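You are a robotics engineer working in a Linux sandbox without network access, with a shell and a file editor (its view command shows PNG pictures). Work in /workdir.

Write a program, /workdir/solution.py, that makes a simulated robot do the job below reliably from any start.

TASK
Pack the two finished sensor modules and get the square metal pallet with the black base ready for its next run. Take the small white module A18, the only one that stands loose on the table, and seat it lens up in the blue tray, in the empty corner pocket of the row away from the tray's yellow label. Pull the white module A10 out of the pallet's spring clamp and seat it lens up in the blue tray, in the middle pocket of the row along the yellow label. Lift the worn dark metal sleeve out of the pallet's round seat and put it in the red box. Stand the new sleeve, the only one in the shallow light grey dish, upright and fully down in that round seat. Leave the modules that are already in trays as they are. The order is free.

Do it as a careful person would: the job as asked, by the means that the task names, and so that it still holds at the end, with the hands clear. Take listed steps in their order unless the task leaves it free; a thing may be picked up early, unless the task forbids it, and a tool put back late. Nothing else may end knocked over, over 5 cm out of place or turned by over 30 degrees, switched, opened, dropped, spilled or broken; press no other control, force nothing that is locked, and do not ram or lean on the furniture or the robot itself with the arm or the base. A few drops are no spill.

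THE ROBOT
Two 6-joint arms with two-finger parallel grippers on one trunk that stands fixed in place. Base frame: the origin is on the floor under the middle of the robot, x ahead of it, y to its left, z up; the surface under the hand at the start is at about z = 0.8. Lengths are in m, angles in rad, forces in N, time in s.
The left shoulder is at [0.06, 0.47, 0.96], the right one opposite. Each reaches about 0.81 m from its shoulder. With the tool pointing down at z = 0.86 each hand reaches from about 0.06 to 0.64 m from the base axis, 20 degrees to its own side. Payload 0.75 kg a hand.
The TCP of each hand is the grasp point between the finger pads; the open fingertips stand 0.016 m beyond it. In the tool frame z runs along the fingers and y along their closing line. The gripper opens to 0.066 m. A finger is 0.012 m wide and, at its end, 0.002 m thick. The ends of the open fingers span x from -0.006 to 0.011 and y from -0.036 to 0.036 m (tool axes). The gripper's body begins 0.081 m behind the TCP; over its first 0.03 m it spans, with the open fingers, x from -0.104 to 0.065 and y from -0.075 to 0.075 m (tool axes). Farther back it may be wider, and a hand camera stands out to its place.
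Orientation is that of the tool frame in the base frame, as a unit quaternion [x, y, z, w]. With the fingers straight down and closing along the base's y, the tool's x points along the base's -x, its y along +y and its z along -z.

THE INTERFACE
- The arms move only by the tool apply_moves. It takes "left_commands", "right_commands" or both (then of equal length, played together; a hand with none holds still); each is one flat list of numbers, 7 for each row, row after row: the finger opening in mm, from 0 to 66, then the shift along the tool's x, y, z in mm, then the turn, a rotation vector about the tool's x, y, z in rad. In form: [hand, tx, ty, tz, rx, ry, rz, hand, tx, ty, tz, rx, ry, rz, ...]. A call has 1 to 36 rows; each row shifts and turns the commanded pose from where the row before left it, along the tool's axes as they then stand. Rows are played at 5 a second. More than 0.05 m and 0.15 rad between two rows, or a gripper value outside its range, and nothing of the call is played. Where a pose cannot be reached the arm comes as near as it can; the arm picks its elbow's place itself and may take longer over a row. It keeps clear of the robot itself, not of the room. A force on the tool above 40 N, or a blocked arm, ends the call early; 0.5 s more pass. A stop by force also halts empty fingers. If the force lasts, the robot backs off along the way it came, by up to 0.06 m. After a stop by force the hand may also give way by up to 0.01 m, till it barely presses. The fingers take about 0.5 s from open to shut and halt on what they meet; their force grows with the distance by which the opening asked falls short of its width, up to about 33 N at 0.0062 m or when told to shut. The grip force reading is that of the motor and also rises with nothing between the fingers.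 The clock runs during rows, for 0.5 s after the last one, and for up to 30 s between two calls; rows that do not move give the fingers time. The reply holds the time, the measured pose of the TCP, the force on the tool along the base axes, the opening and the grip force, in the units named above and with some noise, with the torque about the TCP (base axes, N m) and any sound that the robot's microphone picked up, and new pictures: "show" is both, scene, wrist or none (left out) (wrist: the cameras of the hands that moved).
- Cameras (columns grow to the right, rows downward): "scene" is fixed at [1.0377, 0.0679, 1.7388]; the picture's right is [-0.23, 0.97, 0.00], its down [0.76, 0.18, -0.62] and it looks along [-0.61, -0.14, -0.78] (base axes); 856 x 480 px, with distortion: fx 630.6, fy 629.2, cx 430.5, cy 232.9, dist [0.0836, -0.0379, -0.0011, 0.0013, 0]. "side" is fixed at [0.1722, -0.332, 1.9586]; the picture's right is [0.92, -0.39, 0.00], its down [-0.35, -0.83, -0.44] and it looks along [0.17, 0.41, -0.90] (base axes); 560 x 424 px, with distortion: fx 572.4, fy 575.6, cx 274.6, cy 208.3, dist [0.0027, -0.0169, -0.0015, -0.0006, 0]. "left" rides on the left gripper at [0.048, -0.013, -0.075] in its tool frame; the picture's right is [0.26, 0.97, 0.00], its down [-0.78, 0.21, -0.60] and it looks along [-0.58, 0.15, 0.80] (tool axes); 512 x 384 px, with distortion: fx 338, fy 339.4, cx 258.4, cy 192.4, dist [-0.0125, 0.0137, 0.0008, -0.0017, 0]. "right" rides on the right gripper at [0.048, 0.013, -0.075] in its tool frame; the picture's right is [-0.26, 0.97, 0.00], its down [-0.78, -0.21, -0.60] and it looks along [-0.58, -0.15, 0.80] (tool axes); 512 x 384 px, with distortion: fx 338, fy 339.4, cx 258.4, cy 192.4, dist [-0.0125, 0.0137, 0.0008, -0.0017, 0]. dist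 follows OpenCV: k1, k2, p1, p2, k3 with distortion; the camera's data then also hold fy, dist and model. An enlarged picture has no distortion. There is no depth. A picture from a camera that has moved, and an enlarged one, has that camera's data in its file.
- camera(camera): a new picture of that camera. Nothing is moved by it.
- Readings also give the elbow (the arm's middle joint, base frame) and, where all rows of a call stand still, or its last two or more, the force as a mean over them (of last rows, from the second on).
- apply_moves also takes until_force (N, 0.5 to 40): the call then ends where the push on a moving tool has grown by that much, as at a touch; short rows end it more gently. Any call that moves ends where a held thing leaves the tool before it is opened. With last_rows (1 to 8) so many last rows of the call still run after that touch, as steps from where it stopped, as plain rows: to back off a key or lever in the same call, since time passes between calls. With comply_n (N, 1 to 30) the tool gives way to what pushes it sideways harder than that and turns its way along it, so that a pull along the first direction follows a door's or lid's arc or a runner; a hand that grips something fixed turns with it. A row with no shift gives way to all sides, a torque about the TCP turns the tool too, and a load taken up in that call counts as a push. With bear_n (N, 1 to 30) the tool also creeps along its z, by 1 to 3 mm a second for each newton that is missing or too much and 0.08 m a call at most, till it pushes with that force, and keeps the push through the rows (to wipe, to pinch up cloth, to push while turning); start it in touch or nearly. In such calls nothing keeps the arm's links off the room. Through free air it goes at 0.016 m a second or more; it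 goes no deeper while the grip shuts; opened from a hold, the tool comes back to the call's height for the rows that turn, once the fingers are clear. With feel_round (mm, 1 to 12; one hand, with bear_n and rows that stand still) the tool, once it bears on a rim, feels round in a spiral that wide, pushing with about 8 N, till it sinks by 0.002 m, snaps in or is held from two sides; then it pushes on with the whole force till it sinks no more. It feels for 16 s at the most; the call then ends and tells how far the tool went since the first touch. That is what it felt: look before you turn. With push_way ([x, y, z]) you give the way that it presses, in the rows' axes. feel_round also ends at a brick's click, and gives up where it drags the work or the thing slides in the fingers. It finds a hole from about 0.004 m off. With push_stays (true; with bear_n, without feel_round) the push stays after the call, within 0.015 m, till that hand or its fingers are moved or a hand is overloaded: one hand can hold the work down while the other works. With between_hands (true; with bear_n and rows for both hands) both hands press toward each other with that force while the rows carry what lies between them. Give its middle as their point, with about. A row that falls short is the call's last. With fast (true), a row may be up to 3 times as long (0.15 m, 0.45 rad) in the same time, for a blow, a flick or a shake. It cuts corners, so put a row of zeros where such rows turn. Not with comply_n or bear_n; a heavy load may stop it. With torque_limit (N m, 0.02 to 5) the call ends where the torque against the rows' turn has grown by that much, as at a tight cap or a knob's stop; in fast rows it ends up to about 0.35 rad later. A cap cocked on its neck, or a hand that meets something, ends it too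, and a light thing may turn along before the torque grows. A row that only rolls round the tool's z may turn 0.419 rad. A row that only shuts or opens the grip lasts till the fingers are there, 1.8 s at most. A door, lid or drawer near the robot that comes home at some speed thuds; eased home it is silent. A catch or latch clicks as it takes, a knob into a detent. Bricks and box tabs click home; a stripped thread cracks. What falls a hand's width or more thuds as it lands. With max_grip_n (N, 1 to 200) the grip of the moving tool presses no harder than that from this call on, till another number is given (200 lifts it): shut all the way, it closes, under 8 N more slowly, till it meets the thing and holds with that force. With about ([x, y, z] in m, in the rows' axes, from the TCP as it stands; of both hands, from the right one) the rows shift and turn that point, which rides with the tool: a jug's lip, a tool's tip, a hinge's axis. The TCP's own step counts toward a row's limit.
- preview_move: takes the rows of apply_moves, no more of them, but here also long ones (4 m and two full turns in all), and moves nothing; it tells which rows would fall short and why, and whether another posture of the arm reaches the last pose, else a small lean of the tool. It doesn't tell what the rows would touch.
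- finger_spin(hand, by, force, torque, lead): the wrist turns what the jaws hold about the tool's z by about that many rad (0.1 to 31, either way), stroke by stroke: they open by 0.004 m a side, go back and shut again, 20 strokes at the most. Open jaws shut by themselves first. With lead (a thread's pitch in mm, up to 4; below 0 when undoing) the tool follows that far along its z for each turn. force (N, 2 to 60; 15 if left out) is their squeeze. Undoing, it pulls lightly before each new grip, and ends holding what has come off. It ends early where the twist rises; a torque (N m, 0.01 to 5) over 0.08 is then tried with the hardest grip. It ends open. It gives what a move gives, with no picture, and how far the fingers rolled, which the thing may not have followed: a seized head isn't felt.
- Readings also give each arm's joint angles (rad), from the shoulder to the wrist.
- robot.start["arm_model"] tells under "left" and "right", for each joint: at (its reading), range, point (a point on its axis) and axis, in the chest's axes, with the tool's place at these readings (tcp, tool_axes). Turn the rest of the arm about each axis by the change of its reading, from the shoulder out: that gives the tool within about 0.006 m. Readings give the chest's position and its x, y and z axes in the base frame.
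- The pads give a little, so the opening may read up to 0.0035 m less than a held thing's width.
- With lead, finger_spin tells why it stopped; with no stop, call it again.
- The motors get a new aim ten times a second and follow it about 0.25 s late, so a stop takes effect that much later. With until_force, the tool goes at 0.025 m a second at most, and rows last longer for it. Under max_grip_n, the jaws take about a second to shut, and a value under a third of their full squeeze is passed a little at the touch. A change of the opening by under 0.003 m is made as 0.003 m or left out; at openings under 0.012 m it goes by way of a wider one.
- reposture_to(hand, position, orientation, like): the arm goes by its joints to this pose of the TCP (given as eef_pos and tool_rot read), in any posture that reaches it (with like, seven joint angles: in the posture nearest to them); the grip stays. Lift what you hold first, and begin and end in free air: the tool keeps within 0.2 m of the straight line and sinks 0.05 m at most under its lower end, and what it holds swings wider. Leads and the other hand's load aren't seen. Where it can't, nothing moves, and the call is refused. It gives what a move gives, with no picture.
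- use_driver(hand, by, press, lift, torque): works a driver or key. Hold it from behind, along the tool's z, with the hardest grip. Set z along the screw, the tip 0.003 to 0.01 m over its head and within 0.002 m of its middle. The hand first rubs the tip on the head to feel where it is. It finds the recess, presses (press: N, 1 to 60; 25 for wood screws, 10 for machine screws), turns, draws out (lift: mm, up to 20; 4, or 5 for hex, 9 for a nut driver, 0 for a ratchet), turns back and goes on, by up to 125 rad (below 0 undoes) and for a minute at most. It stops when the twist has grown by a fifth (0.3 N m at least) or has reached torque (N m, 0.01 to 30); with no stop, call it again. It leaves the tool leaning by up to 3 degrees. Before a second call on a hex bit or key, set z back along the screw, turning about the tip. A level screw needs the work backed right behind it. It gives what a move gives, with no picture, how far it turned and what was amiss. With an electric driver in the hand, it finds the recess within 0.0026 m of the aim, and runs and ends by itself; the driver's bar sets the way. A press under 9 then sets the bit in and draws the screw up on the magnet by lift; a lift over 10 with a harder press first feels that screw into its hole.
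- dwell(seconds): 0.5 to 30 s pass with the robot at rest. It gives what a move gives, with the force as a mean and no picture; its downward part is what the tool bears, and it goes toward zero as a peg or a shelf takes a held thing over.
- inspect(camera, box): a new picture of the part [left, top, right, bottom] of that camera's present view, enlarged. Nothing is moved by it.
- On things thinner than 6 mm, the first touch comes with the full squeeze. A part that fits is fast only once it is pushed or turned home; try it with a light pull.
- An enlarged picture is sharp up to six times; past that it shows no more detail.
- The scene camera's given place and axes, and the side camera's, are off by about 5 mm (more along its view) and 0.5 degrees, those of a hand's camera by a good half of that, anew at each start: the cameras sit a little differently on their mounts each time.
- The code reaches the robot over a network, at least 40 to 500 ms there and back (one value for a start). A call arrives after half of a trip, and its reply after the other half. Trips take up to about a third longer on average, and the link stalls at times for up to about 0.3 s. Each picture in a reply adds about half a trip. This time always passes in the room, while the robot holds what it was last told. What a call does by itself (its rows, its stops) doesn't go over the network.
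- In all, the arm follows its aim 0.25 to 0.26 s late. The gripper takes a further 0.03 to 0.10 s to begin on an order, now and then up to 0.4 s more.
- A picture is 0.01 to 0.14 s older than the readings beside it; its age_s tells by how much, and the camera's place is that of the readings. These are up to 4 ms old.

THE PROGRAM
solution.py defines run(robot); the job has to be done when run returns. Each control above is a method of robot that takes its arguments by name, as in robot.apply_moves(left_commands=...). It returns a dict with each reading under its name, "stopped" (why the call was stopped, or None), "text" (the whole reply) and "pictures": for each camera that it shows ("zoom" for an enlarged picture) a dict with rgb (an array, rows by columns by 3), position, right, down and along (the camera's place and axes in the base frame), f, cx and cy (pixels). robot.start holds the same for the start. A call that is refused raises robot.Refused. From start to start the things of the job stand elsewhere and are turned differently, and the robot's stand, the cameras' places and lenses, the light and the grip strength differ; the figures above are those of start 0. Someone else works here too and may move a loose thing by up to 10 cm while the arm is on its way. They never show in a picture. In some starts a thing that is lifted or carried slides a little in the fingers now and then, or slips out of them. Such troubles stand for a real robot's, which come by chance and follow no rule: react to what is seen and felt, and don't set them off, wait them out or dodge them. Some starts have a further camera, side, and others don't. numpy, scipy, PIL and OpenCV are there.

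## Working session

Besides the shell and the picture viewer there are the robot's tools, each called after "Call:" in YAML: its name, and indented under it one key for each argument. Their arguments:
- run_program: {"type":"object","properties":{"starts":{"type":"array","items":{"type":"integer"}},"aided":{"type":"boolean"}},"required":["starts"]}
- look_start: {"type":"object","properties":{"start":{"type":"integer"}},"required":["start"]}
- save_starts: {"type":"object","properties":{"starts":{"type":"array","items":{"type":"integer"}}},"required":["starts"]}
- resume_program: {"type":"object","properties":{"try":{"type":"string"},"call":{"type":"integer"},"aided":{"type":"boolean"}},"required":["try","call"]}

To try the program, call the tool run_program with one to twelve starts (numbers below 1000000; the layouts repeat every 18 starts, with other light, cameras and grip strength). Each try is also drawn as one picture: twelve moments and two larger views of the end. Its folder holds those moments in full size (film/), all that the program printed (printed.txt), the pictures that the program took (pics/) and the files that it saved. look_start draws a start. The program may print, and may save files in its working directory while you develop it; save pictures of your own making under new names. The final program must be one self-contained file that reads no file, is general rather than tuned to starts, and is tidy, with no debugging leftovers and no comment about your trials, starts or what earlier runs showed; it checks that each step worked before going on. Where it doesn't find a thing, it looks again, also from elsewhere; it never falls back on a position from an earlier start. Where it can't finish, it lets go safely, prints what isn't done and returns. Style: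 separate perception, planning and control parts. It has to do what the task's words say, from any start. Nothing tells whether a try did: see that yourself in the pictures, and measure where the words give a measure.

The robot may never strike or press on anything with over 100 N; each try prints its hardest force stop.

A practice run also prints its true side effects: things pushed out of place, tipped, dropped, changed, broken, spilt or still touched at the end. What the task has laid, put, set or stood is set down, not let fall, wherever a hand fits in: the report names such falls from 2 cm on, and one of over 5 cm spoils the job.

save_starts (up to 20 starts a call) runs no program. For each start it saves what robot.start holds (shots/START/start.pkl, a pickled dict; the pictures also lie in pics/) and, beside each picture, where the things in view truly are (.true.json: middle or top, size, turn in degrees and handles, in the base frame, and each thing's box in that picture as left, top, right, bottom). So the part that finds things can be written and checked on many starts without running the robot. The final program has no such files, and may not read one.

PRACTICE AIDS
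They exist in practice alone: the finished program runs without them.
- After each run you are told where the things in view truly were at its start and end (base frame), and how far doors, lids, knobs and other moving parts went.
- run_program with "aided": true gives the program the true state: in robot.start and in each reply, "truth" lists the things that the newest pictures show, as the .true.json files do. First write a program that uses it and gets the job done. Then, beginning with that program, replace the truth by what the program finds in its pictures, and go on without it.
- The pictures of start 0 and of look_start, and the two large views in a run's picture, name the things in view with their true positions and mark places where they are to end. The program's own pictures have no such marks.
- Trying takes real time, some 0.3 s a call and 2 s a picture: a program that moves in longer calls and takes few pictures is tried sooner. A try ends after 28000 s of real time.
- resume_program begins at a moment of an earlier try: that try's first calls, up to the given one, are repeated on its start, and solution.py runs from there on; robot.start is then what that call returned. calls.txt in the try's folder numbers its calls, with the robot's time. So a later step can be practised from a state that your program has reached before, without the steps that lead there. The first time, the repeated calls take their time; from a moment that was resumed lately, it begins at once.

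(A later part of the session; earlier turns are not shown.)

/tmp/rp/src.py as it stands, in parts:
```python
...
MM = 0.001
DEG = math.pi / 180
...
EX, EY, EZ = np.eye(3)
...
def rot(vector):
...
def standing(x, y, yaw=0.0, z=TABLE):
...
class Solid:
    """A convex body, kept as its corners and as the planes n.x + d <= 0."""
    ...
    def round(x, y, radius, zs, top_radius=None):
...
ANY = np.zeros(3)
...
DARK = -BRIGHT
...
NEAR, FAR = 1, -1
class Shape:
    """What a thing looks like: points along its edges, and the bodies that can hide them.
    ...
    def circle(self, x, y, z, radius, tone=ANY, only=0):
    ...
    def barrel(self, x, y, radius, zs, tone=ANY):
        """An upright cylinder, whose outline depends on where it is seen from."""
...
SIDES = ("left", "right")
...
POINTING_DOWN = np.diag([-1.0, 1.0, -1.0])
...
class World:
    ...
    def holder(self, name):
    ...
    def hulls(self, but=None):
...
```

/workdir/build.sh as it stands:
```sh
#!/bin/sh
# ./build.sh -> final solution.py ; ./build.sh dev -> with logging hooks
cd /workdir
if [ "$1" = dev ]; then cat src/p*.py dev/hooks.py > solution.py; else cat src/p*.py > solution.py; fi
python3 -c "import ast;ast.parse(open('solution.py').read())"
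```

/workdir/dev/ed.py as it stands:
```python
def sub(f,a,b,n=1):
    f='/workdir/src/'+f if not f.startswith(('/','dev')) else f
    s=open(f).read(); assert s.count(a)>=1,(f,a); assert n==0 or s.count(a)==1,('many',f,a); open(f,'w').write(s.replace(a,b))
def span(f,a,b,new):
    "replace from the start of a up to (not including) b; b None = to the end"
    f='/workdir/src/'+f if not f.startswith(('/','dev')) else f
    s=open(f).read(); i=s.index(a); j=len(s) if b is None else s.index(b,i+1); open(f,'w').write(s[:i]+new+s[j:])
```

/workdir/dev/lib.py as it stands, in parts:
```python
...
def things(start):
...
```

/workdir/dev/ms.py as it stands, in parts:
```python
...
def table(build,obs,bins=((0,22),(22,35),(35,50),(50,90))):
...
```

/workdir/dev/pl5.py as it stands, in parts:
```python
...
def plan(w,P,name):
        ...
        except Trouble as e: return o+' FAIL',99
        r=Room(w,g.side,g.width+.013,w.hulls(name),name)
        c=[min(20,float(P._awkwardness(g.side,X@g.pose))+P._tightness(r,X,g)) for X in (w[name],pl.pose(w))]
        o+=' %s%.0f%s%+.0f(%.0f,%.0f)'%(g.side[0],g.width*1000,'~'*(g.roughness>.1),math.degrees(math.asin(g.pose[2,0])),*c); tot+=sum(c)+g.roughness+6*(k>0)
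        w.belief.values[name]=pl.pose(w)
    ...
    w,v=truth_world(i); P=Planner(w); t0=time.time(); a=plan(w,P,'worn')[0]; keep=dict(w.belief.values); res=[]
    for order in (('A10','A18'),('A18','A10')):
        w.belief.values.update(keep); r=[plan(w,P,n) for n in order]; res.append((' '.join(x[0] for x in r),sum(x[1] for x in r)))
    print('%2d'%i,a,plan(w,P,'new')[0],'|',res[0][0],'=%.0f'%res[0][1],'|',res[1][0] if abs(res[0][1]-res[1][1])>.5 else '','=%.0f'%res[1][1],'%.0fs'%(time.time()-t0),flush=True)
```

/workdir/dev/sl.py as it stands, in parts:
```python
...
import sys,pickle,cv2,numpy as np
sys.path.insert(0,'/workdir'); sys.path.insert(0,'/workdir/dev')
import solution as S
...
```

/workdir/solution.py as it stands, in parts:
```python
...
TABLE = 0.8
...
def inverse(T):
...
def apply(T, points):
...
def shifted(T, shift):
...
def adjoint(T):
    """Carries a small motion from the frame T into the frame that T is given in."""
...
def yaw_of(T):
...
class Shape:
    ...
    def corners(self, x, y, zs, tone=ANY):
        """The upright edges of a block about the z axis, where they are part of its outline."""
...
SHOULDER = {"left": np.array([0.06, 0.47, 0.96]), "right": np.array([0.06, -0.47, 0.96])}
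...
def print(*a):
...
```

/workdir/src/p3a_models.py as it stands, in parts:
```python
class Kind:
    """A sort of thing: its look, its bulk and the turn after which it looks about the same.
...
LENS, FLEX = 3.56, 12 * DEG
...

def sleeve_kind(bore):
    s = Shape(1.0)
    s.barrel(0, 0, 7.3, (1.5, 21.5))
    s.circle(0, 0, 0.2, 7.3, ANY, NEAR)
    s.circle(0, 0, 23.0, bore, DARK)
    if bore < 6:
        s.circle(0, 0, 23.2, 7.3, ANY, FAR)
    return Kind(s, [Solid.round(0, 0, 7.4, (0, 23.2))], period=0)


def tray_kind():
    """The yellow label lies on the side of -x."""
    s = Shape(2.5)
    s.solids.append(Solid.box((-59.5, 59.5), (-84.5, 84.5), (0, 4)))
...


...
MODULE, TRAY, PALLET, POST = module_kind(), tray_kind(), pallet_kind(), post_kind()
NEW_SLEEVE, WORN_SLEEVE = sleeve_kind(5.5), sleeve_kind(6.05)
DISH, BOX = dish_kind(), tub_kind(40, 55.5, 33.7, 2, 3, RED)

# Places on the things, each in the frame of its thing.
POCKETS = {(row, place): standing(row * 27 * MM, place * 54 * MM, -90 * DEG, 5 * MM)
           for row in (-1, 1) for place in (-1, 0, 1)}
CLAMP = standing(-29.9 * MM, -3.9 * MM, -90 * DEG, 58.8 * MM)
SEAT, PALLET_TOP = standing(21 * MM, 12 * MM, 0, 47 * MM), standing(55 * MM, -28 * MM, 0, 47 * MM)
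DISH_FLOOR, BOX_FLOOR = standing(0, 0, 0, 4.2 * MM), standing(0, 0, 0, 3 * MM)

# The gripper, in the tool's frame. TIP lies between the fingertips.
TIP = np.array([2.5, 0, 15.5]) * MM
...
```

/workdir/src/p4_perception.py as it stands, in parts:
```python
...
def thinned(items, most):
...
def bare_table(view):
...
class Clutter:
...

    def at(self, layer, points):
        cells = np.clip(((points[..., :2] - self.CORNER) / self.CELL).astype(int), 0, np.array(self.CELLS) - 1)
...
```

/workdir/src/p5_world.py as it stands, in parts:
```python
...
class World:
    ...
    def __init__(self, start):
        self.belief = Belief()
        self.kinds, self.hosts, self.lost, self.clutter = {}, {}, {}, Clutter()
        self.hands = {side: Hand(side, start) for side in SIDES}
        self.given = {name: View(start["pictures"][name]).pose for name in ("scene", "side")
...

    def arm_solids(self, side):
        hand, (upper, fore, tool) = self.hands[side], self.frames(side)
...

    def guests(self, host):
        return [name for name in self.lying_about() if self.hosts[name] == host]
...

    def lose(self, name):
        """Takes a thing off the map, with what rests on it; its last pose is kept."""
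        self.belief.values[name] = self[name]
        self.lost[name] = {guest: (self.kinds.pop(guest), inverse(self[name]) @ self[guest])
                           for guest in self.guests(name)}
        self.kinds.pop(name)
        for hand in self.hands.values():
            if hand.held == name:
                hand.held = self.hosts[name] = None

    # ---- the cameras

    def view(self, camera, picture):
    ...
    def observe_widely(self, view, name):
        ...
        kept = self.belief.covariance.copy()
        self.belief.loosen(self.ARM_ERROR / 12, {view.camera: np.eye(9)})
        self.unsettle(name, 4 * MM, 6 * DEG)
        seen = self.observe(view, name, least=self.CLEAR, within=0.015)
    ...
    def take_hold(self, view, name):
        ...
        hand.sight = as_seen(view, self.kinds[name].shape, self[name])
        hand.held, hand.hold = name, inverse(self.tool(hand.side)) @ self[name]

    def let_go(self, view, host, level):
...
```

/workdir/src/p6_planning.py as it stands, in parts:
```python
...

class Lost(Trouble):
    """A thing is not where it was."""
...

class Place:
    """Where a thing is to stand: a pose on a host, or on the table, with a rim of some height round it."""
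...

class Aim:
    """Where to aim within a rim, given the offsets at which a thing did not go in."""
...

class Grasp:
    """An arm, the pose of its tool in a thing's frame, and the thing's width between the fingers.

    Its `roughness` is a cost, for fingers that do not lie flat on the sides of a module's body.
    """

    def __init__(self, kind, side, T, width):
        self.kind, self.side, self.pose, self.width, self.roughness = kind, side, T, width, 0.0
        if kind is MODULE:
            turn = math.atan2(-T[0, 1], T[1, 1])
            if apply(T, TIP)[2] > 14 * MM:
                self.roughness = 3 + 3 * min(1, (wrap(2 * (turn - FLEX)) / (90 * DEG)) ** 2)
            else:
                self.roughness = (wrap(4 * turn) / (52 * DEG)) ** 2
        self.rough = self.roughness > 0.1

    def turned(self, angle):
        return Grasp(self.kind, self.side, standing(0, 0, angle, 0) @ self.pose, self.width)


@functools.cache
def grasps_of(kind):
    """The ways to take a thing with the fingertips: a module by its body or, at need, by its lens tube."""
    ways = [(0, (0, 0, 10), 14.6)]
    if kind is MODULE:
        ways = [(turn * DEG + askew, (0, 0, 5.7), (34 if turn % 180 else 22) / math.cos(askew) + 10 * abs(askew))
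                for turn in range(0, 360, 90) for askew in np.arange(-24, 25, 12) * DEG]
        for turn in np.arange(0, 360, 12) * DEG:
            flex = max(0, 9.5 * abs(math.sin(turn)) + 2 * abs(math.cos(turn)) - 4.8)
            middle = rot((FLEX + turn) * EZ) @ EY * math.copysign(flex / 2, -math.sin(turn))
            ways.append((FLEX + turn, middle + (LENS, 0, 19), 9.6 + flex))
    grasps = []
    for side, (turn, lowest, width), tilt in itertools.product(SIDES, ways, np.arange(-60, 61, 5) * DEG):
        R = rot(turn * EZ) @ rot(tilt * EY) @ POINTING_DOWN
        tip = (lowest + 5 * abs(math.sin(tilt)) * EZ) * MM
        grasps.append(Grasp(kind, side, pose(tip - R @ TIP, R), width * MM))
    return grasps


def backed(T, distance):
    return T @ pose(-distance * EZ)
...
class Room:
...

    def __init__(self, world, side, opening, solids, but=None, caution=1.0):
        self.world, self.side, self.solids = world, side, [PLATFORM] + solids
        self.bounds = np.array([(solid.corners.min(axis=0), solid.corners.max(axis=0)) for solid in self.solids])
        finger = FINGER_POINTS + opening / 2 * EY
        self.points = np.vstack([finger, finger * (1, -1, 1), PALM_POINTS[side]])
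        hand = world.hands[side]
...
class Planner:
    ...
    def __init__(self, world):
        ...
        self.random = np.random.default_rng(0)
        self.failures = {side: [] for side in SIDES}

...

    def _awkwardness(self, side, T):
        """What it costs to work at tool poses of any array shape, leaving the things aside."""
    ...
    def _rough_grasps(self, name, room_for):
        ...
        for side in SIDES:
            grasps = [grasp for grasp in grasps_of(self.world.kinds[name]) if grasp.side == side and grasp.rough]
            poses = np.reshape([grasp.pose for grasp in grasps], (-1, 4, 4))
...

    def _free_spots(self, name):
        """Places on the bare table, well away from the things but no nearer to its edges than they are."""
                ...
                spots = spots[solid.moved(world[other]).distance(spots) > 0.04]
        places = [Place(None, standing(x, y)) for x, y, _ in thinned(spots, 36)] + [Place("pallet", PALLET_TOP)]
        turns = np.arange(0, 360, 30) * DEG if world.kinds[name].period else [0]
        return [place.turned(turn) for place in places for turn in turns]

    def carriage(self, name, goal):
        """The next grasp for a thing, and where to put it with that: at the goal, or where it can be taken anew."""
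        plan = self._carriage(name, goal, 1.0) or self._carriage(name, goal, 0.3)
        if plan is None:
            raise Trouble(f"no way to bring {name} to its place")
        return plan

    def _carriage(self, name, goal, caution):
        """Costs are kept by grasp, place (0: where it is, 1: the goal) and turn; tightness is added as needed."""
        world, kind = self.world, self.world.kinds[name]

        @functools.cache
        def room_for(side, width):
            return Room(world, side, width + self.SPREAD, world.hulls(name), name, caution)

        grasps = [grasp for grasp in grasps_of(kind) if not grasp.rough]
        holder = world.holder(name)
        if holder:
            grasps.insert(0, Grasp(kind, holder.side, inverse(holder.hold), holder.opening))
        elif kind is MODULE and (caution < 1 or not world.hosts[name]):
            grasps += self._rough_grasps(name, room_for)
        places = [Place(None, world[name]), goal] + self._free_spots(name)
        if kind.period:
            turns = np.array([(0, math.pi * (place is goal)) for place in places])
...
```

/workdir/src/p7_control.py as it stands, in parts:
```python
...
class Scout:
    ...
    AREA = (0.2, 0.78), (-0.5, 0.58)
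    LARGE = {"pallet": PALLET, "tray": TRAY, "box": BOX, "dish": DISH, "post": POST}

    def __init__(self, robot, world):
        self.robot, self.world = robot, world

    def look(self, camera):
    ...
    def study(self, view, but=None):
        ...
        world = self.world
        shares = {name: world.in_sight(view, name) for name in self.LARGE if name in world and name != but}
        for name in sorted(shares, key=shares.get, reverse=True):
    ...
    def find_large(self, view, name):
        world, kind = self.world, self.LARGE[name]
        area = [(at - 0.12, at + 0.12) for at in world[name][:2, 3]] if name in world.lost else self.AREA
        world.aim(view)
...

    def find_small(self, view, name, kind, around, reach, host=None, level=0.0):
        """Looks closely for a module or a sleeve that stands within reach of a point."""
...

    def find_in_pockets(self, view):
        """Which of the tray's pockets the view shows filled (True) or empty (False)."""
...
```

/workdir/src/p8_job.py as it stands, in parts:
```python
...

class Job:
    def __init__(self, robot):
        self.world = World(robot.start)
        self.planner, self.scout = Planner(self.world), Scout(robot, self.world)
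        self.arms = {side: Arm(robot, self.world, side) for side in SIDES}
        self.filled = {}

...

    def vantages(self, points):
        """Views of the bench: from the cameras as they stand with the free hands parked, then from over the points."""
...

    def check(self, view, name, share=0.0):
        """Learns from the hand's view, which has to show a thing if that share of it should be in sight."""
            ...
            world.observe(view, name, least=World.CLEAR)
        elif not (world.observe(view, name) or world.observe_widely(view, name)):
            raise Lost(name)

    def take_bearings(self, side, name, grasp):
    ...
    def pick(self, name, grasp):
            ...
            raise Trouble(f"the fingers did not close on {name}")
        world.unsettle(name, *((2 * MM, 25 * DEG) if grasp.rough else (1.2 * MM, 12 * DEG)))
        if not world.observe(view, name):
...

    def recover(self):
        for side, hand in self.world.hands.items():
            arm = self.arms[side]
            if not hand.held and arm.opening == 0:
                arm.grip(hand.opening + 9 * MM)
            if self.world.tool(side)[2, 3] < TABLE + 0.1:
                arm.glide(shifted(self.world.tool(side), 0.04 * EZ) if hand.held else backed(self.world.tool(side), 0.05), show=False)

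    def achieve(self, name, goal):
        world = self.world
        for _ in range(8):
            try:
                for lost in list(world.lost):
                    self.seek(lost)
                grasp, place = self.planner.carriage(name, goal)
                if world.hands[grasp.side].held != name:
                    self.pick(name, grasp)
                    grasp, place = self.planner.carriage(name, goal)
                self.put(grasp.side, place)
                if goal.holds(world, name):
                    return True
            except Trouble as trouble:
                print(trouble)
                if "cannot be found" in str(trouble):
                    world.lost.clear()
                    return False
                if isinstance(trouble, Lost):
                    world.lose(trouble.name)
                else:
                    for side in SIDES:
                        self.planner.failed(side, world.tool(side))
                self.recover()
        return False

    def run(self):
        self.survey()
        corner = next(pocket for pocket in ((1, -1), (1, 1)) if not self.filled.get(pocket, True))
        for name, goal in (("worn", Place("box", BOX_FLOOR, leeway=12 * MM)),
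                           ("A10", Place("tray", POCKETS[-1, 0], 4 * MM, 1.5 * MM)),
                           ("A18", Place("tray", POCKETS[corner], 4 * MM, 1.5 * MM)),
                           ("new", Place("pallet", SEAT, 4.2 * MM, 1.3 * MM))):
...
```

View /workdir/v/a.png

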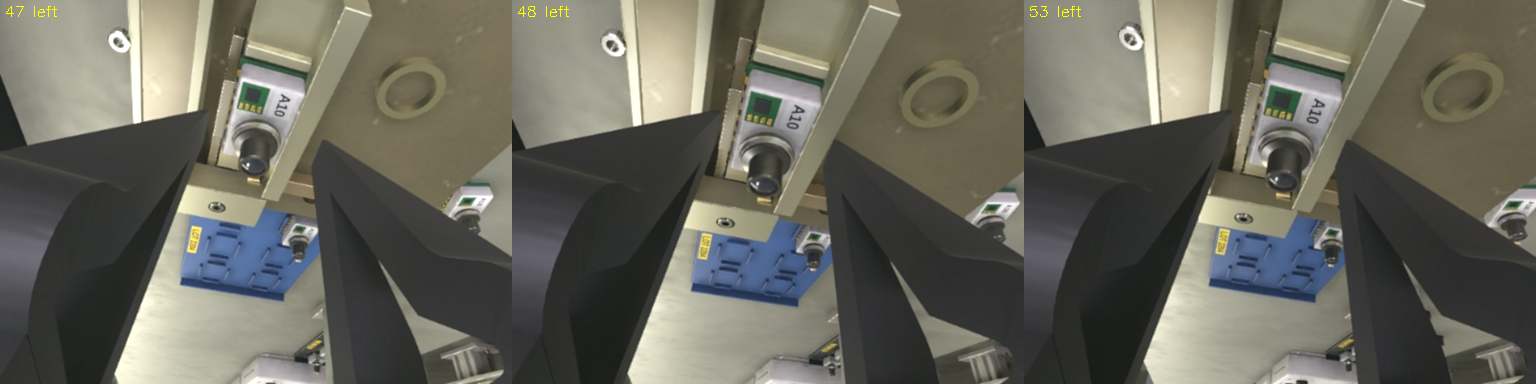

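```bash
cd /workdir; python3 - <<'E'
import sys; sys.path.insert(0,'/workdir/dev')
from ed import *
# sleeve model
span('p3a_models.py','def sleeve_kind(bore):','def tray_kind','''def sleeve_kind(bore):
    """The far side of the mouth may glint, so its edge can be either darker or brighter."""
    s = Shape(1.0)
    s.barrel(0, 0, 7.3, (1.5, 21.5))
    s.circle(0, 0, 0.2, 7.3, ANY, NEAR)
    s.circle(0, 0, 23.0, bore, DARK, NEAR)
    s.circle(0, 0, 23.0, bore, DARK if bore < 6 else ANY, FAR)
    if bore < 6:
        s.circle(0, 0, 23.2, 7.3, ANY, FAR)
    return Kind(s, [Solid.round(0, 0, 7.4, (0, 23.2))], period=0)


''')
span('p6_planning.py','class Lost(Trouble):','class Place','''class Impasse(Trouble):
    """Trying again would not help."""


class Lost(Trouble):
    """A thing is not where it was."""

    def __init__(self, name):
        super().__init__(f"{name} is not where it was")
        self.name = name


''')
span('p6_planning.py','class Grasp:','def backed','''class Grasp:
    """An arm, the pose of its tool in a thing's frame, and the thing's width between the fingers.

    Its `roughness` is a cost, for fingers that do not lie flat on the sides of a module's body.
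    """

    def __init__(self, side, T, width, roughness=0.0):
        self.side, self.pose, self.width, self.roughness = side, T, width, roughness

    def turned(self, angle):
        return Grasp(self.side, standing(0, 0, angle, 0) @ self.pose, self.width, self.roughness)


def module_ways():
    """Turn, lowest point (mm), width (mm) and roughness of the ways to take a module: by body or lens tube."""
    for flip in (0, math.pi):
        for turn, width, most in ((flip, 22, 36), (flip + math.pi / 2, 34, 12)):
            for askew in np.arange(-most, most + 1, 12) * DEG:
                yield (turn + askew, np.array([0, 0, 5.7]), width / math.cos(askew) + 10 * abs(askew),
                       abs(askew) / (8 * DEG))
        for askew in np.array([-12, 0, 12]) * DEG:
            yield FLEX + flip + askew, np.array([LENS, 0, 19]), 9.6, 4 + abs(askew) / (12 * DEG)
        yield FLEX + flip + math.pi / 2, rot(FLEX * EZ) @ (2.4, 0, 19) + LENS * EX, 14.4, 20


@functools.cache
def grasps_of(kind):
    ways = module_ways() if kind is MODULE else [(0, np.array([0, 0, 10]), 14.6, 0)]
    grasps = []
    for side, (turn, lowest, width, roughness), tilt in itertools.product(SIDES, ways, np.arange(-60, 61, 5) * DEG):
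        R = rot(turn * EZ) @ rot(tilt * EY) @ POINTING_DOWN
        tip = (lowest + 5 * abs(math.sin(tilt)) * EZ) * MM
        grasps.append(Grasp(side, pose(tip - R @ TIP, R), width * MM, roughness))
    return grasps


''')
sub('p6_planning.py','''    def __init__(self, world, side, opening, solids, but=None, caution=1.0):''','''    def __init__(self, world, side, opening, solids, but=None, caution=1.0, stroke=0.0):''')
sub('p6_planning.py','''        finger = FINGER_POINTS + opening / 2 * EY
''','''        tip = FINGER_POINTS[FINGER_POINTS[:, 2] > TIP[2] - 5 * MM]
        finger = np.vstack([FINGER_POINTS, tip - stroke / 4 * EY]) + opening / 2 * EY
''')
sub('p6_planning.py','world.hulls(name), name, caution)','world.hulls(name), name, caution, self.SPREAD)')
sub('p6_planning.py','grasp.side == side and grasp.rough]','grasp.side == side and grasp.roughness]')
sub('p6_planning.py','if not grasp.rough]','if not grasp.roughness]')
sub('p6_planning.py','Grasp(kind, holder.side,','Grasp(holder.side,')
sub('p6_planning.py','raise Trouble(f"no way to bring','raise Impasse(f"no way to bring')
sub('p8_job.py','if grasp.rough else','if grasp.roughness else')
sub('dev/pl5.py','r=Room(w,g.side,g.width+.013,w.hulls(name),name)','r=Room(w,g.side,g.width+.013,w.hulls(name),name,1,.013)')
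sub('dev/pl5.py',"for order in (('A10','A18'),('A18','A10')):","for order in (('A10','A18'),):")
sub('dev/pl5.py',"'|',res[1][0] if abs(res[0][1]-res[1][1])>.5 else '','=%.0f'%res[1][1],","")
sub('dev/pl5.py',"'~'*(g.roughness>.1)","'~%.0f'%g.roughness*(g.roughness>.1)")
E
./build.sh; cd dev; (python3 pl5.py 0 > /tmp/p0 & python3 pl5.py 1 > /tmp/p1; wait); sort -n /tmp/p0 /tmp/p1
```

```text
Traceback (most recent call last):
  File "/workdir/dev/pl5.py", line 18, in <module>
    w.belief.values.update(keep); r=[plan(w,P,n) for n in order]; res.append((' '.join(x[0] for x in r),sum(x[1] for x in r)))
                                     ~~~~^^^^^^^
  File "/workdir/dev/pl5.py", line 10, in plan
    o+=' %s%.0f%s%+.0f(%.0f,%.0f)'%(g.side[0],g.width*1000,'~%.0f'%g.roughness*(g.roughness>.1),math.degrees(math.asin(g.pose[2,0])),*c); tot+=sum(c)+g.roughness+6*(k>0)
                                                           ~~~~~~~~~~~~~~~~~~~^^~~~~~~~~~~~~~~~
TypeError: can't multiply sequence by non-int of type 'numpy.bool'
Traceback (most recent call last):
  File "/workdir/dev/pl5.py", line 18, in <module>
    w.belief.values.update(keep); r=[plan(w,P,n) for n in order]; res.append((' '.join(x[0] for x in r),sum(x[1] for x in r)))
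                                     ~~~~^^^^^^^
  File "/workdir/dev/pl5.py", line 10, in plan
    o+=' %s%.0f%s%+.0f(%.0f,%.0f)'%(g.side[0],g.width*1000,'~%.0f'%g.roughness*(g.roughness>.1),math.degrees(math.asin(g.pose[2,0])),*c); tot+=sum(c)+g.roughness+6*(k>0)
                                                           ~~~~~~~~~~~~~~~~~~~^^~~~~~~~~~~~~~~~
TypeError: can't multiply sequence by non-int of type 'numpy.bool'
```

```bash
cd /workdir/dev; sed -i 's/\*(g.roughness>.1)/*int(g.roughness>.1)/' pl5.py; (python3 pl5.py 0 > /tmp/p0 & python3 pl5.py 1 > /tmp/p1; wait); sort -n /tmp/p0 /tmp/p1
```

```text
 0 worn: l15+0(0,0) new: l15-20(1,1) | A10: l34-5(0,0) l22-25(1,1) A18: r28~3+30(3,2) =16 3s
 1 worn: l15+0(0,0) new: l15+0(0,0) | A10: l34+20(1,1) A18: l25~2-40(3,3) r34-10(0,0) =16 3s
 2 worn: l15+0(0,0) new: l15+0(0,0) | A10: l34+25(1,1) A18: r22+25(2,1) =6 3s
 3 worn: l15+0(0,0) new: l15+0(0,0) | A10: l34+15(0,1) A18: r22+20(1,1) =3 2s
 4 worn: l15+0(0,0) new: l15+0(0,0) | A10: l34+20(1,2) A18: r25~2+25(2,1) =8 4s
 5 worn: l15+0(0,0) new: l15-10(0,0) | A10: l34-10(0,0) r22+0(0,0) A18: l22-30(3,1) r34+15(0,1) =17 5s
 6 worn: l15+0(0,0) new: l15+0(0,0) | A10: l34+0(0,0) A18: r34+25(1,1) =2 3s
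 7 worn: l15-5(0,0) new: l15+30(7,1) | A10: l34-5(0,0) r34-10(0,0) A18: r28~3-45(10,4) r34+15(0,1) =31 5s
 8 worn: l15+0(0,0) new: l15+0(0,0) | A10: l34+20(1,1) A18: l34-40(4,3) r34+0(0,0) =14 4s
 9 worn: l15+0(0,0) new: l15-5(0,0) | A10: l34+25(1,2) A18: l22-15(1,0) r34-30(2,2) =14 4s
10 worn: l15+0(0,0) new: l15-15(0,0) | A10: l34+0(0,0) r34+0(0,0) A18: l22-25(1,1) r34+25(1,1) =16 5s
11 worn: l15-25(2,1) new: r15+35(5,2) | A10: r34+0(0,0) A18: r34-30(2,2) =4 2s
12 worn: l15+0(0,0) new: l15+0(0,0) | A10: l34-15(0,1) A18: r22+10(1,0) =2 2s
13 worn: l15+0(0,0) new: l15-5(0,0) | A10: r34+20(3,1) A18: r22+0(0,0) =3 3s
14 worn: l15-5(0,0) new: l15-25(2,1) | A10: l34-15(0,0) r22+35(2,2) A18: l10~5-30(4,1) r34+35(2,2) =31 4s
15 worn: r15-25(1,2) new: r15-40(4,3) | A10: r34+0(0,0) A18: r34-30(4,2) =6 2s
16 worn: l15+0(0,0) new: l15-20(1,1) | A10: l34+25(1,1) A18: r34-35(4,3) =9 2s
17 worn: l15-15(0,0) new: l15-35(3,2) | A10: r34-25(2,1) A18: r34+30(4,2) =9 3s
```

```bash
cd /workdir; python3 - <<'E'
import sys; sys.path.insert(0,'/workdir/dev')
from ed import *
# ---- world
sub('p5_world.py','''        self.kinds, self.hosts, self.lost, self.clutter = {}, {}, {}, Clutter()
''','''        self.kinds, self.hosts, self.rests, self.lost, self.clutter = {}, {}, {}, {}, Clutter()
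''')
sub('p5_world.py','''    def guests(self, host):''','''    def ground(self, point):
        """The thing that would bear what stands at a point, or None for the table."""
        for host in FLOORS:
            if host in self and (np.abs(apply(inverse(self[host]), point)) < self.kinds[host].corners.max(axis=0))[:2].all():
                return host
        return None

    def note_rest(self, name):
        host = self.hosts[name]
        self.rests[name] = host, inverse(self[host]) @ self[name] if host else self[name]

    def guests(self, host):''')
span('p5_world.py','    def lose(self, name):','    # ---- the cameras','''    def lose(self, name):
        """Takes a thing off the map, with what rests on it; its last pose is kept."""
        hand = self.holder(name)
        if hand:
            self.belief.values[name], hand.held = self[name], None
        else:
            self.note_rest(name)
        self.lost[name] = {guest: (self.kinds.pop(guest), inverse(self[name]) @ self[guest])
                           for guest in self.guests(name)}
        self.kinds.pop(name)

''')
sub('p5_world.py','''        hand.held, hand.hold = name, inverse(self.tool(hand.side)) @ self[name]
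''','''        self.note_rest(name)
        hand.held, hand.hold, self.hosts[name] = name, inverse(self.tool(hand.side)) @ self[name], None
''')
sub('p5_world.py','''        self.belief.loosen(self.ARM_ERROR / 12, {view.camera: np.eye(9)})
''','''        self.distrust(view.camera)
''')
sub('p5_world.py','''    def arm_solids(self, side):''','''    def distrust(self, side):
        self.belief.loosen(self.ARM_ERROR / 12, {side: np.eye(9)})

    def arm_solids(self, side):''')
sub('p3a_models.py','''DISH_FLOOR, BOX_FLOOR = standing(0, 0, 0, 4.2 * MM), standing(0, 0, 0, 3 * MM)
''','''FLOORS = {"dish": 4.2 * MM, "box": 3 * MM, "tray": 5 * MM, "pallet": 47 * MM, None: 0.0}
''')
sub('p3a_models.py','''(0, 23.2))], period=0)''','''(0, 23.2))], period=0, proof=0.35)''')
sub('p3a_models.py','''

# Places on the things,''','''
LARGE = {"pallet": PALLET, "tray": TRAY, "box": BOX, "dish": DISH, "post": POST}
SMALL = {"worn": WORN_SLEEVE, "A10": MODULE, "A18": MODULE, "new": NEW_SLEEVE}

# Places on the things,''')
# ---- planner
sub('p6_planning.py','''class Aim:''','''class Tub(Place):
    """A place where a thing may lie in any way."""

    def __init__(self, host):
        super().__init__(host, pose(FLOORS[host] * EZ), leeway=12 * MM)

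    def holds(self, world, name):
        return world.hosts[name] == self.host


class Aim:''')
sub('p6_planning.py','''        places = [Place(None, standing(x, y)) for x, y, _ in thinned(spots, 36)] + [Place("pallet", PALLET_TOP)]
        turns = np.arange(0, 360, 30) * DEG if world.kinds[name].period else [0]
        return [place.turned(turn) for place in places for turn in turns]
''','''        places = [Place(None, standing(x, y)) for x, y, _ in thinned(spots, 36)] + [Place("pallet", PALLET_TOP)]
        return [place.turned(turn) for place in places for turn in turns]

    def refuge(self, side):
        """The easiest free place for what a hand holds."""
        world, hand = self.world, self.world.hands[side]
        grasp = Grasp(side, inverse(hand.hold), hand.opening)
        room = Room(world, side, hand.opening + self.SPREAD, world.hulls(), hand.held)
        places = self._free_spots(hand.held, np.arange(0, 360, 15) * DEG)
        poses = np.array([place.pose(world) for place in places])
        costs = self._awkwardness(side, poses @ grasp.pose)
        for index in np.argsort(costs)[:np.isfinite(costs).sum()]:
            if self._tightness(room, poses[index], grasp) < 8:
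                return places[index]
        return Place(*world.rests[hand.held])
''')
sub('p6_planning.py','def _free_spots(self, name):','def _free_spots(self, name, turns):')
sub('p6_planning.py','''goal] + self._free_spots(name)
''','''goal] + self._free_spots(name, np.arange(0, 360, 30) * DEG if kind.period else [0])
''')
# ---- scout
sub('p7_control.py','''    LARGE = {"pallet": PALLET, "tray": TRAY, "box": BOX, "dish": DISH, "post": POST}
''','')
sub('p7_control.py','self.LARGE','LARGE',0)
span('p7_control.py','    def find_small(','    def find_in_pockets','''    def find_at(self, view, name, host, stance):
        """Looks whether a small thing stands at a given place."""
        world, kind = self.world, SMALL[name]
        T = world[host] @ stance if host else stance
        close = self.close_up(view, apply(T, kind.corners))
        if close is None:
            return False
        ties = {host: adjoint(inverse(stance))} if host else {name: np.eye(6)}
        if world.try_pose(close, kind, T, resting(T, 2 * MM, 5 * DEG), ties)[1].evidence < kind.proof:
            return False
        world.enter(name, kind, T, resting(T, 2 * MM, 5 * DEG), host)
        world.observe(close, name)
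        return True

    def find_around(self, view, name, around, reach, host=None):
        """Looks closely for a small thing that stands within reach of a point, on a host or on the table."""
        world, kind, level = self.world, SMALL[name], TABLE + FLOORS[host]
        spans = [(middle - reach, middle + reach) for middle in around[:2]]
        close = self.close_up(view, np.array(list(itertools.product(*(spans + np.array([-0.02, 0.02])), (level, level + 0.03)))))
        if close is None:
            return False
        others = [world[other][:2, 3] for other in world.lying_about() if other not in LARGE]
        for fit in search(close, kind, *spans, stances=[pose(FLOORS[host] * EZ)], count=6):
            T = standing(*fit.pose[:2, 3], yaw_of(fit.pose), level)
            if (fit.evidence > kind.proof and world.ground(T[:3, 3]) == host
                    and all(np.linalg.norm(T[:2, 3] - other) > 0.012 for other in others)):
                world.enter(name, kind, T, resting(T, 0.01, 5 * DEG), host)
                world.observe(close, name)
                return True
        return False

    def find_loose(self, view, name):
        """Looks for a small thing at the dark spots on the open table, preferring those near where it was."""
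        self.world.aim(view)
        spots, strengths = dark_spots(view, *self.AREA)
        if not len(spots):
            return False
        bare = bare_around(view, bare_table(view), spots)
        merits = np.minimum(strengths, 0.6) * bare ** 2
        if name in self.world.lost:
            merits /= 1 + (np.linalg.norm(spots - self.world[name][:2, 3], axis=1) / 0.12) ** 4
        return any(bare[index] > 0.4 and self.find_around(view, name, spots[index], 0.018)
                   for index in np.argsort(-merits)[:7])

    def find(self, view, name):
        """Looks for a thing in a view: where it last stood, on the things near there, then on the open table."""
        world = self.world
        if name in LARGE:
            return self.find_large(view, name)
        if name in world.rests and self.find_at(view, name, *world.rests[name]):
            return True
        hosts = ["dish"] if name == "new" else []
        if name in world.lost:
            hosts = [host for host in FLOORS if host in world
                     and np.linalg.norm((world[host] - world[name])[:2, 3]) < world.kinds[host].radius + 0.05]
        return (any(self.find_around(view, name, world[host][:3, 3], 0.7 * world.kinds[host].radius, host)
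                    for host in hosts if host in world)
                or (name == "A18" or name in world.lost) and self.find_loose(view, name))

''')
sub('p7_control.py','''        area = [(at - 0.12, at + 0.12) for at in world[name][:2, 3]] if name in world.lost else self.AREA''','''        area = [(at - 0.12, at + 0.12) for at in world[name][:2, 3]] if name in world.lost else self.AREA''')
sub('p4_perception.py','''    def at(self, layer, points):''','''    def least_seen(self, points):
        """The points, those with the least bare table in sight round them first."""
        return points[np.argsort(self.at(cv2.blur(np.float32(self.bare), (21, 21)), points))]

    def at(self, layer, points):''')
# ---- job
span('p8_job.py','    def vantages(self, points):','    def check(self, view, name','''    def vantages(self, points=()):
        """Views of the bench: from the cameras as they stand with the free hands parked, then from over the points."""
        world = self.world
        free = [side for side, hand in world.hands.items() if not hand.held]
        for side in free:
            self.park(side)
        for camera in (*world.given, *SIDES):
            yield self.scout.look(camera)
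        for point in points:
            for side in sorted(SIDES, key=lambda side: (side not in free, np.linalg.norm(point - SHOULDER[side]))):
                try:
                    self.park(SIDES[side == "left"])
                    view = self.go(side, self.planner.viewpoint(side, point, 0.25))
                except Trouble:
                    continue
                yield view
                break

    def survey(self):
        """Maps the bench from afar."""
        world, scout = self.world, self.scout
        for side in SIDES:
            self.draw_back(side)
        views = []
        for view in self.vantages():
            if view.camera in SIDES:
                world.calibrate(view)
            scout.study(view)
            for name in (*LARGE, "new", "A18"):
                if name not in world:
                    scout.find(view, name)
            if "tray" in world and len(self.filled) < len(POCKETS):
                self.filled = {**scout.find_in_pockets(view), **self.filled}
            if "pallet" in world and "A10" not in world:
                self.load_pallet()
            views.append(view)
        for view in views:
            world.aim(view)
            world.clutter.add(view, world.hulls())

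    def load_pallet(self):
        for name, stance in (("A10", CLAMP), ("worn", SEAT)):
            self.world.enter(name, SMALL[name], self.world["pallet"] @ stance, resting(stance, 1.5 * MM, 2 * DEG), "pallet")

    def seek(self, name):
        """Looks for a thing that is not on the map, from one place after another."""
        world = self.world
        points = list(world.clutter.least_seen(self.LOOKOUTS))
        if name in world.lost:
            points.insert(0, np.append(world[name][:2, 3], TABLE))
        for view in self.vantages(points):
            self.scout.study(view)
            if self.scout.find(view, name):
                return
        raise Impasse(f"{name} cannot be found")

    def require(self, *names):
        for name in names:
            if name not in self.world:
                self.seek(name)
                if name == "pallet" and "A10" not in self.world.hosts:
                    self.load_pallet()

    def empty_corner(self):
        """The corner pocket of the row away from the label that had no module in it."""
        views = self.vantages([self.world["tray"][:3, 3]])
        while not any(corner in self.filled for corner in ((1, -1), (1, 1))):
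            view = next(views, None)
            if view is None:
                raise Impasse("the tray's corner pockets cannot be seen")
            self.filled = {**self.scout.find_in_pockets(view), **self.filled}
        return min(((1, -1), (1, 1)), key=lambda corner: self.filled.get(corner, 0.5))

''')
sub('p8_job.py','''class Job:
''','''class Job:
    LOOKOUTS = np.array(list(itertools.product((0.4, 0.6), (-0.3, -0.1, 0.1, 0.3), [TABLE])))

''')
span('p8_job.py','    def recover(self):',None,'''    def recover(self):
        """Opens empty fingers and takes the hands up from the things."""
        world = self.world
        for side, hand in world.hands.items():
            arm, tool = self.arms[side], world.tool(side)
            if hand.held and hand.opening < 4 * MM:
                world.lose(hand.held)
            with contextlib.suppress(Trouble):
                if not hand.held and arm.opening == 0:
                    arm.grip(hand.opening + 9 * MM)
                if tool[2, 3] < TABLE + 0.1:
                    arm.glide(shifted(tool, 0.04 * EZ) if hand.held else backed(tool, 0.05), show=False)

    def goal(self, name):
        self.require("pallet", *{"worn": ["box"], "new": ["dish"]}.get(name, ["tray"]))
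        if name == "worn":
            return Tub("box")
        if name == "new":
            if self.world.hosts["worn"] == "pallet":
                raise Impasse("the round seat is not free")
            return Place("pallet", SEAT, 4.2 * MM, 1.3 * MM)
        return Place("tray", POCKETS[(-1, 0) if name == "A10" else self.empty_corner()], 4 * MM, 1.5 * MM)

    def advance(self, name, goal):
        """Takes a thing up, unless it is held, and puts it down at its goal or on the way there."""
        world = self.world
        grasp, place = self.planner.carriage(name, goal)
        if not world.holder(name):
            self.planner.intend(grasp.side, world[name] @ grasp.pose)
            self.pick(name, grasp)
            grasp, place = self.planner.carriage(name, goal)
        self.planner.intend(grasp.side, place.pose(world) @ grasp.pose)
        self.put(grasp.side, place)

    def attempt(self, step, *arguments):
        """Does a step, and makes ready for another if it goes wrong; whether there is any use in going on."""
        try:
            step(*arguments)
        except Trouble as trouble:
            print(trouble)
            self.planner.failed()
            if isinstance(trouble, Lost):
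                self.world.lose(trouble.name)
            self.recover()
            return not isinstance(trouble, Impasse)
        return True

    def work_on(self, name):
        goal = self.goal(name)
        self.require(*(other for other in LARGE if other in self.world.lost), name)
        if not self.world.holder(name) and goal.holds(self.world, name):
            self.done.add(name)
        else:
            self.advance(name, goal)

    def set_down(self, side):
        self.put(side, self.planner.refuge(side))

    def achieve(self, name):
        """Works on a thing till it is at its goal; failing that, leaves it standing somewhere safe."""
        for _ in range(self.ATTEMPTS):
            if name in self.done or not self.attempt(self.work_on, name):
                break
        for side, hand in 3 * list(self.world.hands.items()):
            if hand.held:
                self.attempt(self.set_down, side)

    def review(self):
        """Looks once more, with the hands out of the way, whether the things are still where they were put."""
        world = self.world
        view = next(self.vantages())
        self.scout.study(view)
        for name in sorted(self.done):
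            close = self.scout.close_up(view, apply(world[name], SMALL[name].corners))
            world.unsettle(name, 0.5 * MM, DEG)
            if close and world.in_sight(close, name) > 0.8 and not world.observe(close, name):
                self.done.remove(name)
                raise Lost(name)

    def run(self):
        self.attempt(self.survey)
        for _ in range(2):
            for name in SMALL:
                self.achieve(name)
            self.attempt(self.review)
        for side in SIDES:
            self.attempt(self.park, side)
        for name in SMALL:
            print("Done:" if name in self.done else "Not done:", self.STEPS[name])


def run(robot):
    Job(robot).run()
''')
sub('p8_job.py','''class Job:
''','''class Job:
    STEPS = {"worn": "the worn sleeve in the red box", "A10": "module A10 in its pocket",
             "A18": "module A18 in its pocket", "new": "the new sleeve in the round seat"}
    ATTEMPTS = 12
''')
sub('p8_job.py','self.filled = {}','self.filled, self.done = {}, set()')
sub('p8_job.py','''        for _ in range(2):
            for name in SMALL:
                self.achieve(name)
            self.attempt(self.review)
''','''        for _ in range(2):
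            if len(self.done) < len(self.STEPS):
                for name in self.STEPS:
                    self.achieve(name)
                self.attempt(self.review)
''')
sub('p8_job.py','''        for name in SMALL:
            print("Done:" if name in self.done else "Not done:", self.STEPS[name])''','''        for name, step in self.STEPS.items():
            if name not in self.done:
                print("Not done:", step)''')
span('p6_planning.py','''        self.failures = {side: [] for side in SIDES}''','    def _awkwardness','''        self.failures, self.intent = {side: [] for side in SIDES}, None

    def intend(self, side, T):
        self.intent = side, T

    def failed(self):
        """Notes that the work at the intended tool pose went wrong, so that others are preferred from now on."""
        if self.intent:
            self.failures[self.intent[0]].append(self.intent[1])
        self.intent = None

''')
sub('p8_job.py','''        elif not (world.observe(view, name) or world.observe_widely(view, name)):
            raise Lost(name)''','''        elif not (world.observe(view, name) or world.observe_widely(view, name)):
            world.distrust(view.camera)
            raise Lost(name)''')
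sub('dev/pl5.py','Place("box", BOX_FLOOR, leeway=12 * MM)','Place("box", pose(.003*EZ), leeway=12 * MM)')
E
grep -n "DISH_FLOOR\|BOX_FLOOR" src/*.py dev/pl1.py dev/lib.py; ./build.sh dev; python3 -m pyflakes solution.py 2>&1 | head; python3 -c "import solution"
```

```text
dev/pl1.py:29:    for name,goal in (('worn',Place('box',BOX_FLOOR)),('A10',Place('tray',POCKETS[-1,0])),('A18',Place('tray',POCKETS[1,-1])),('new',Place('pallet',SEAT))):
python3.13: No module named pyflakes
```

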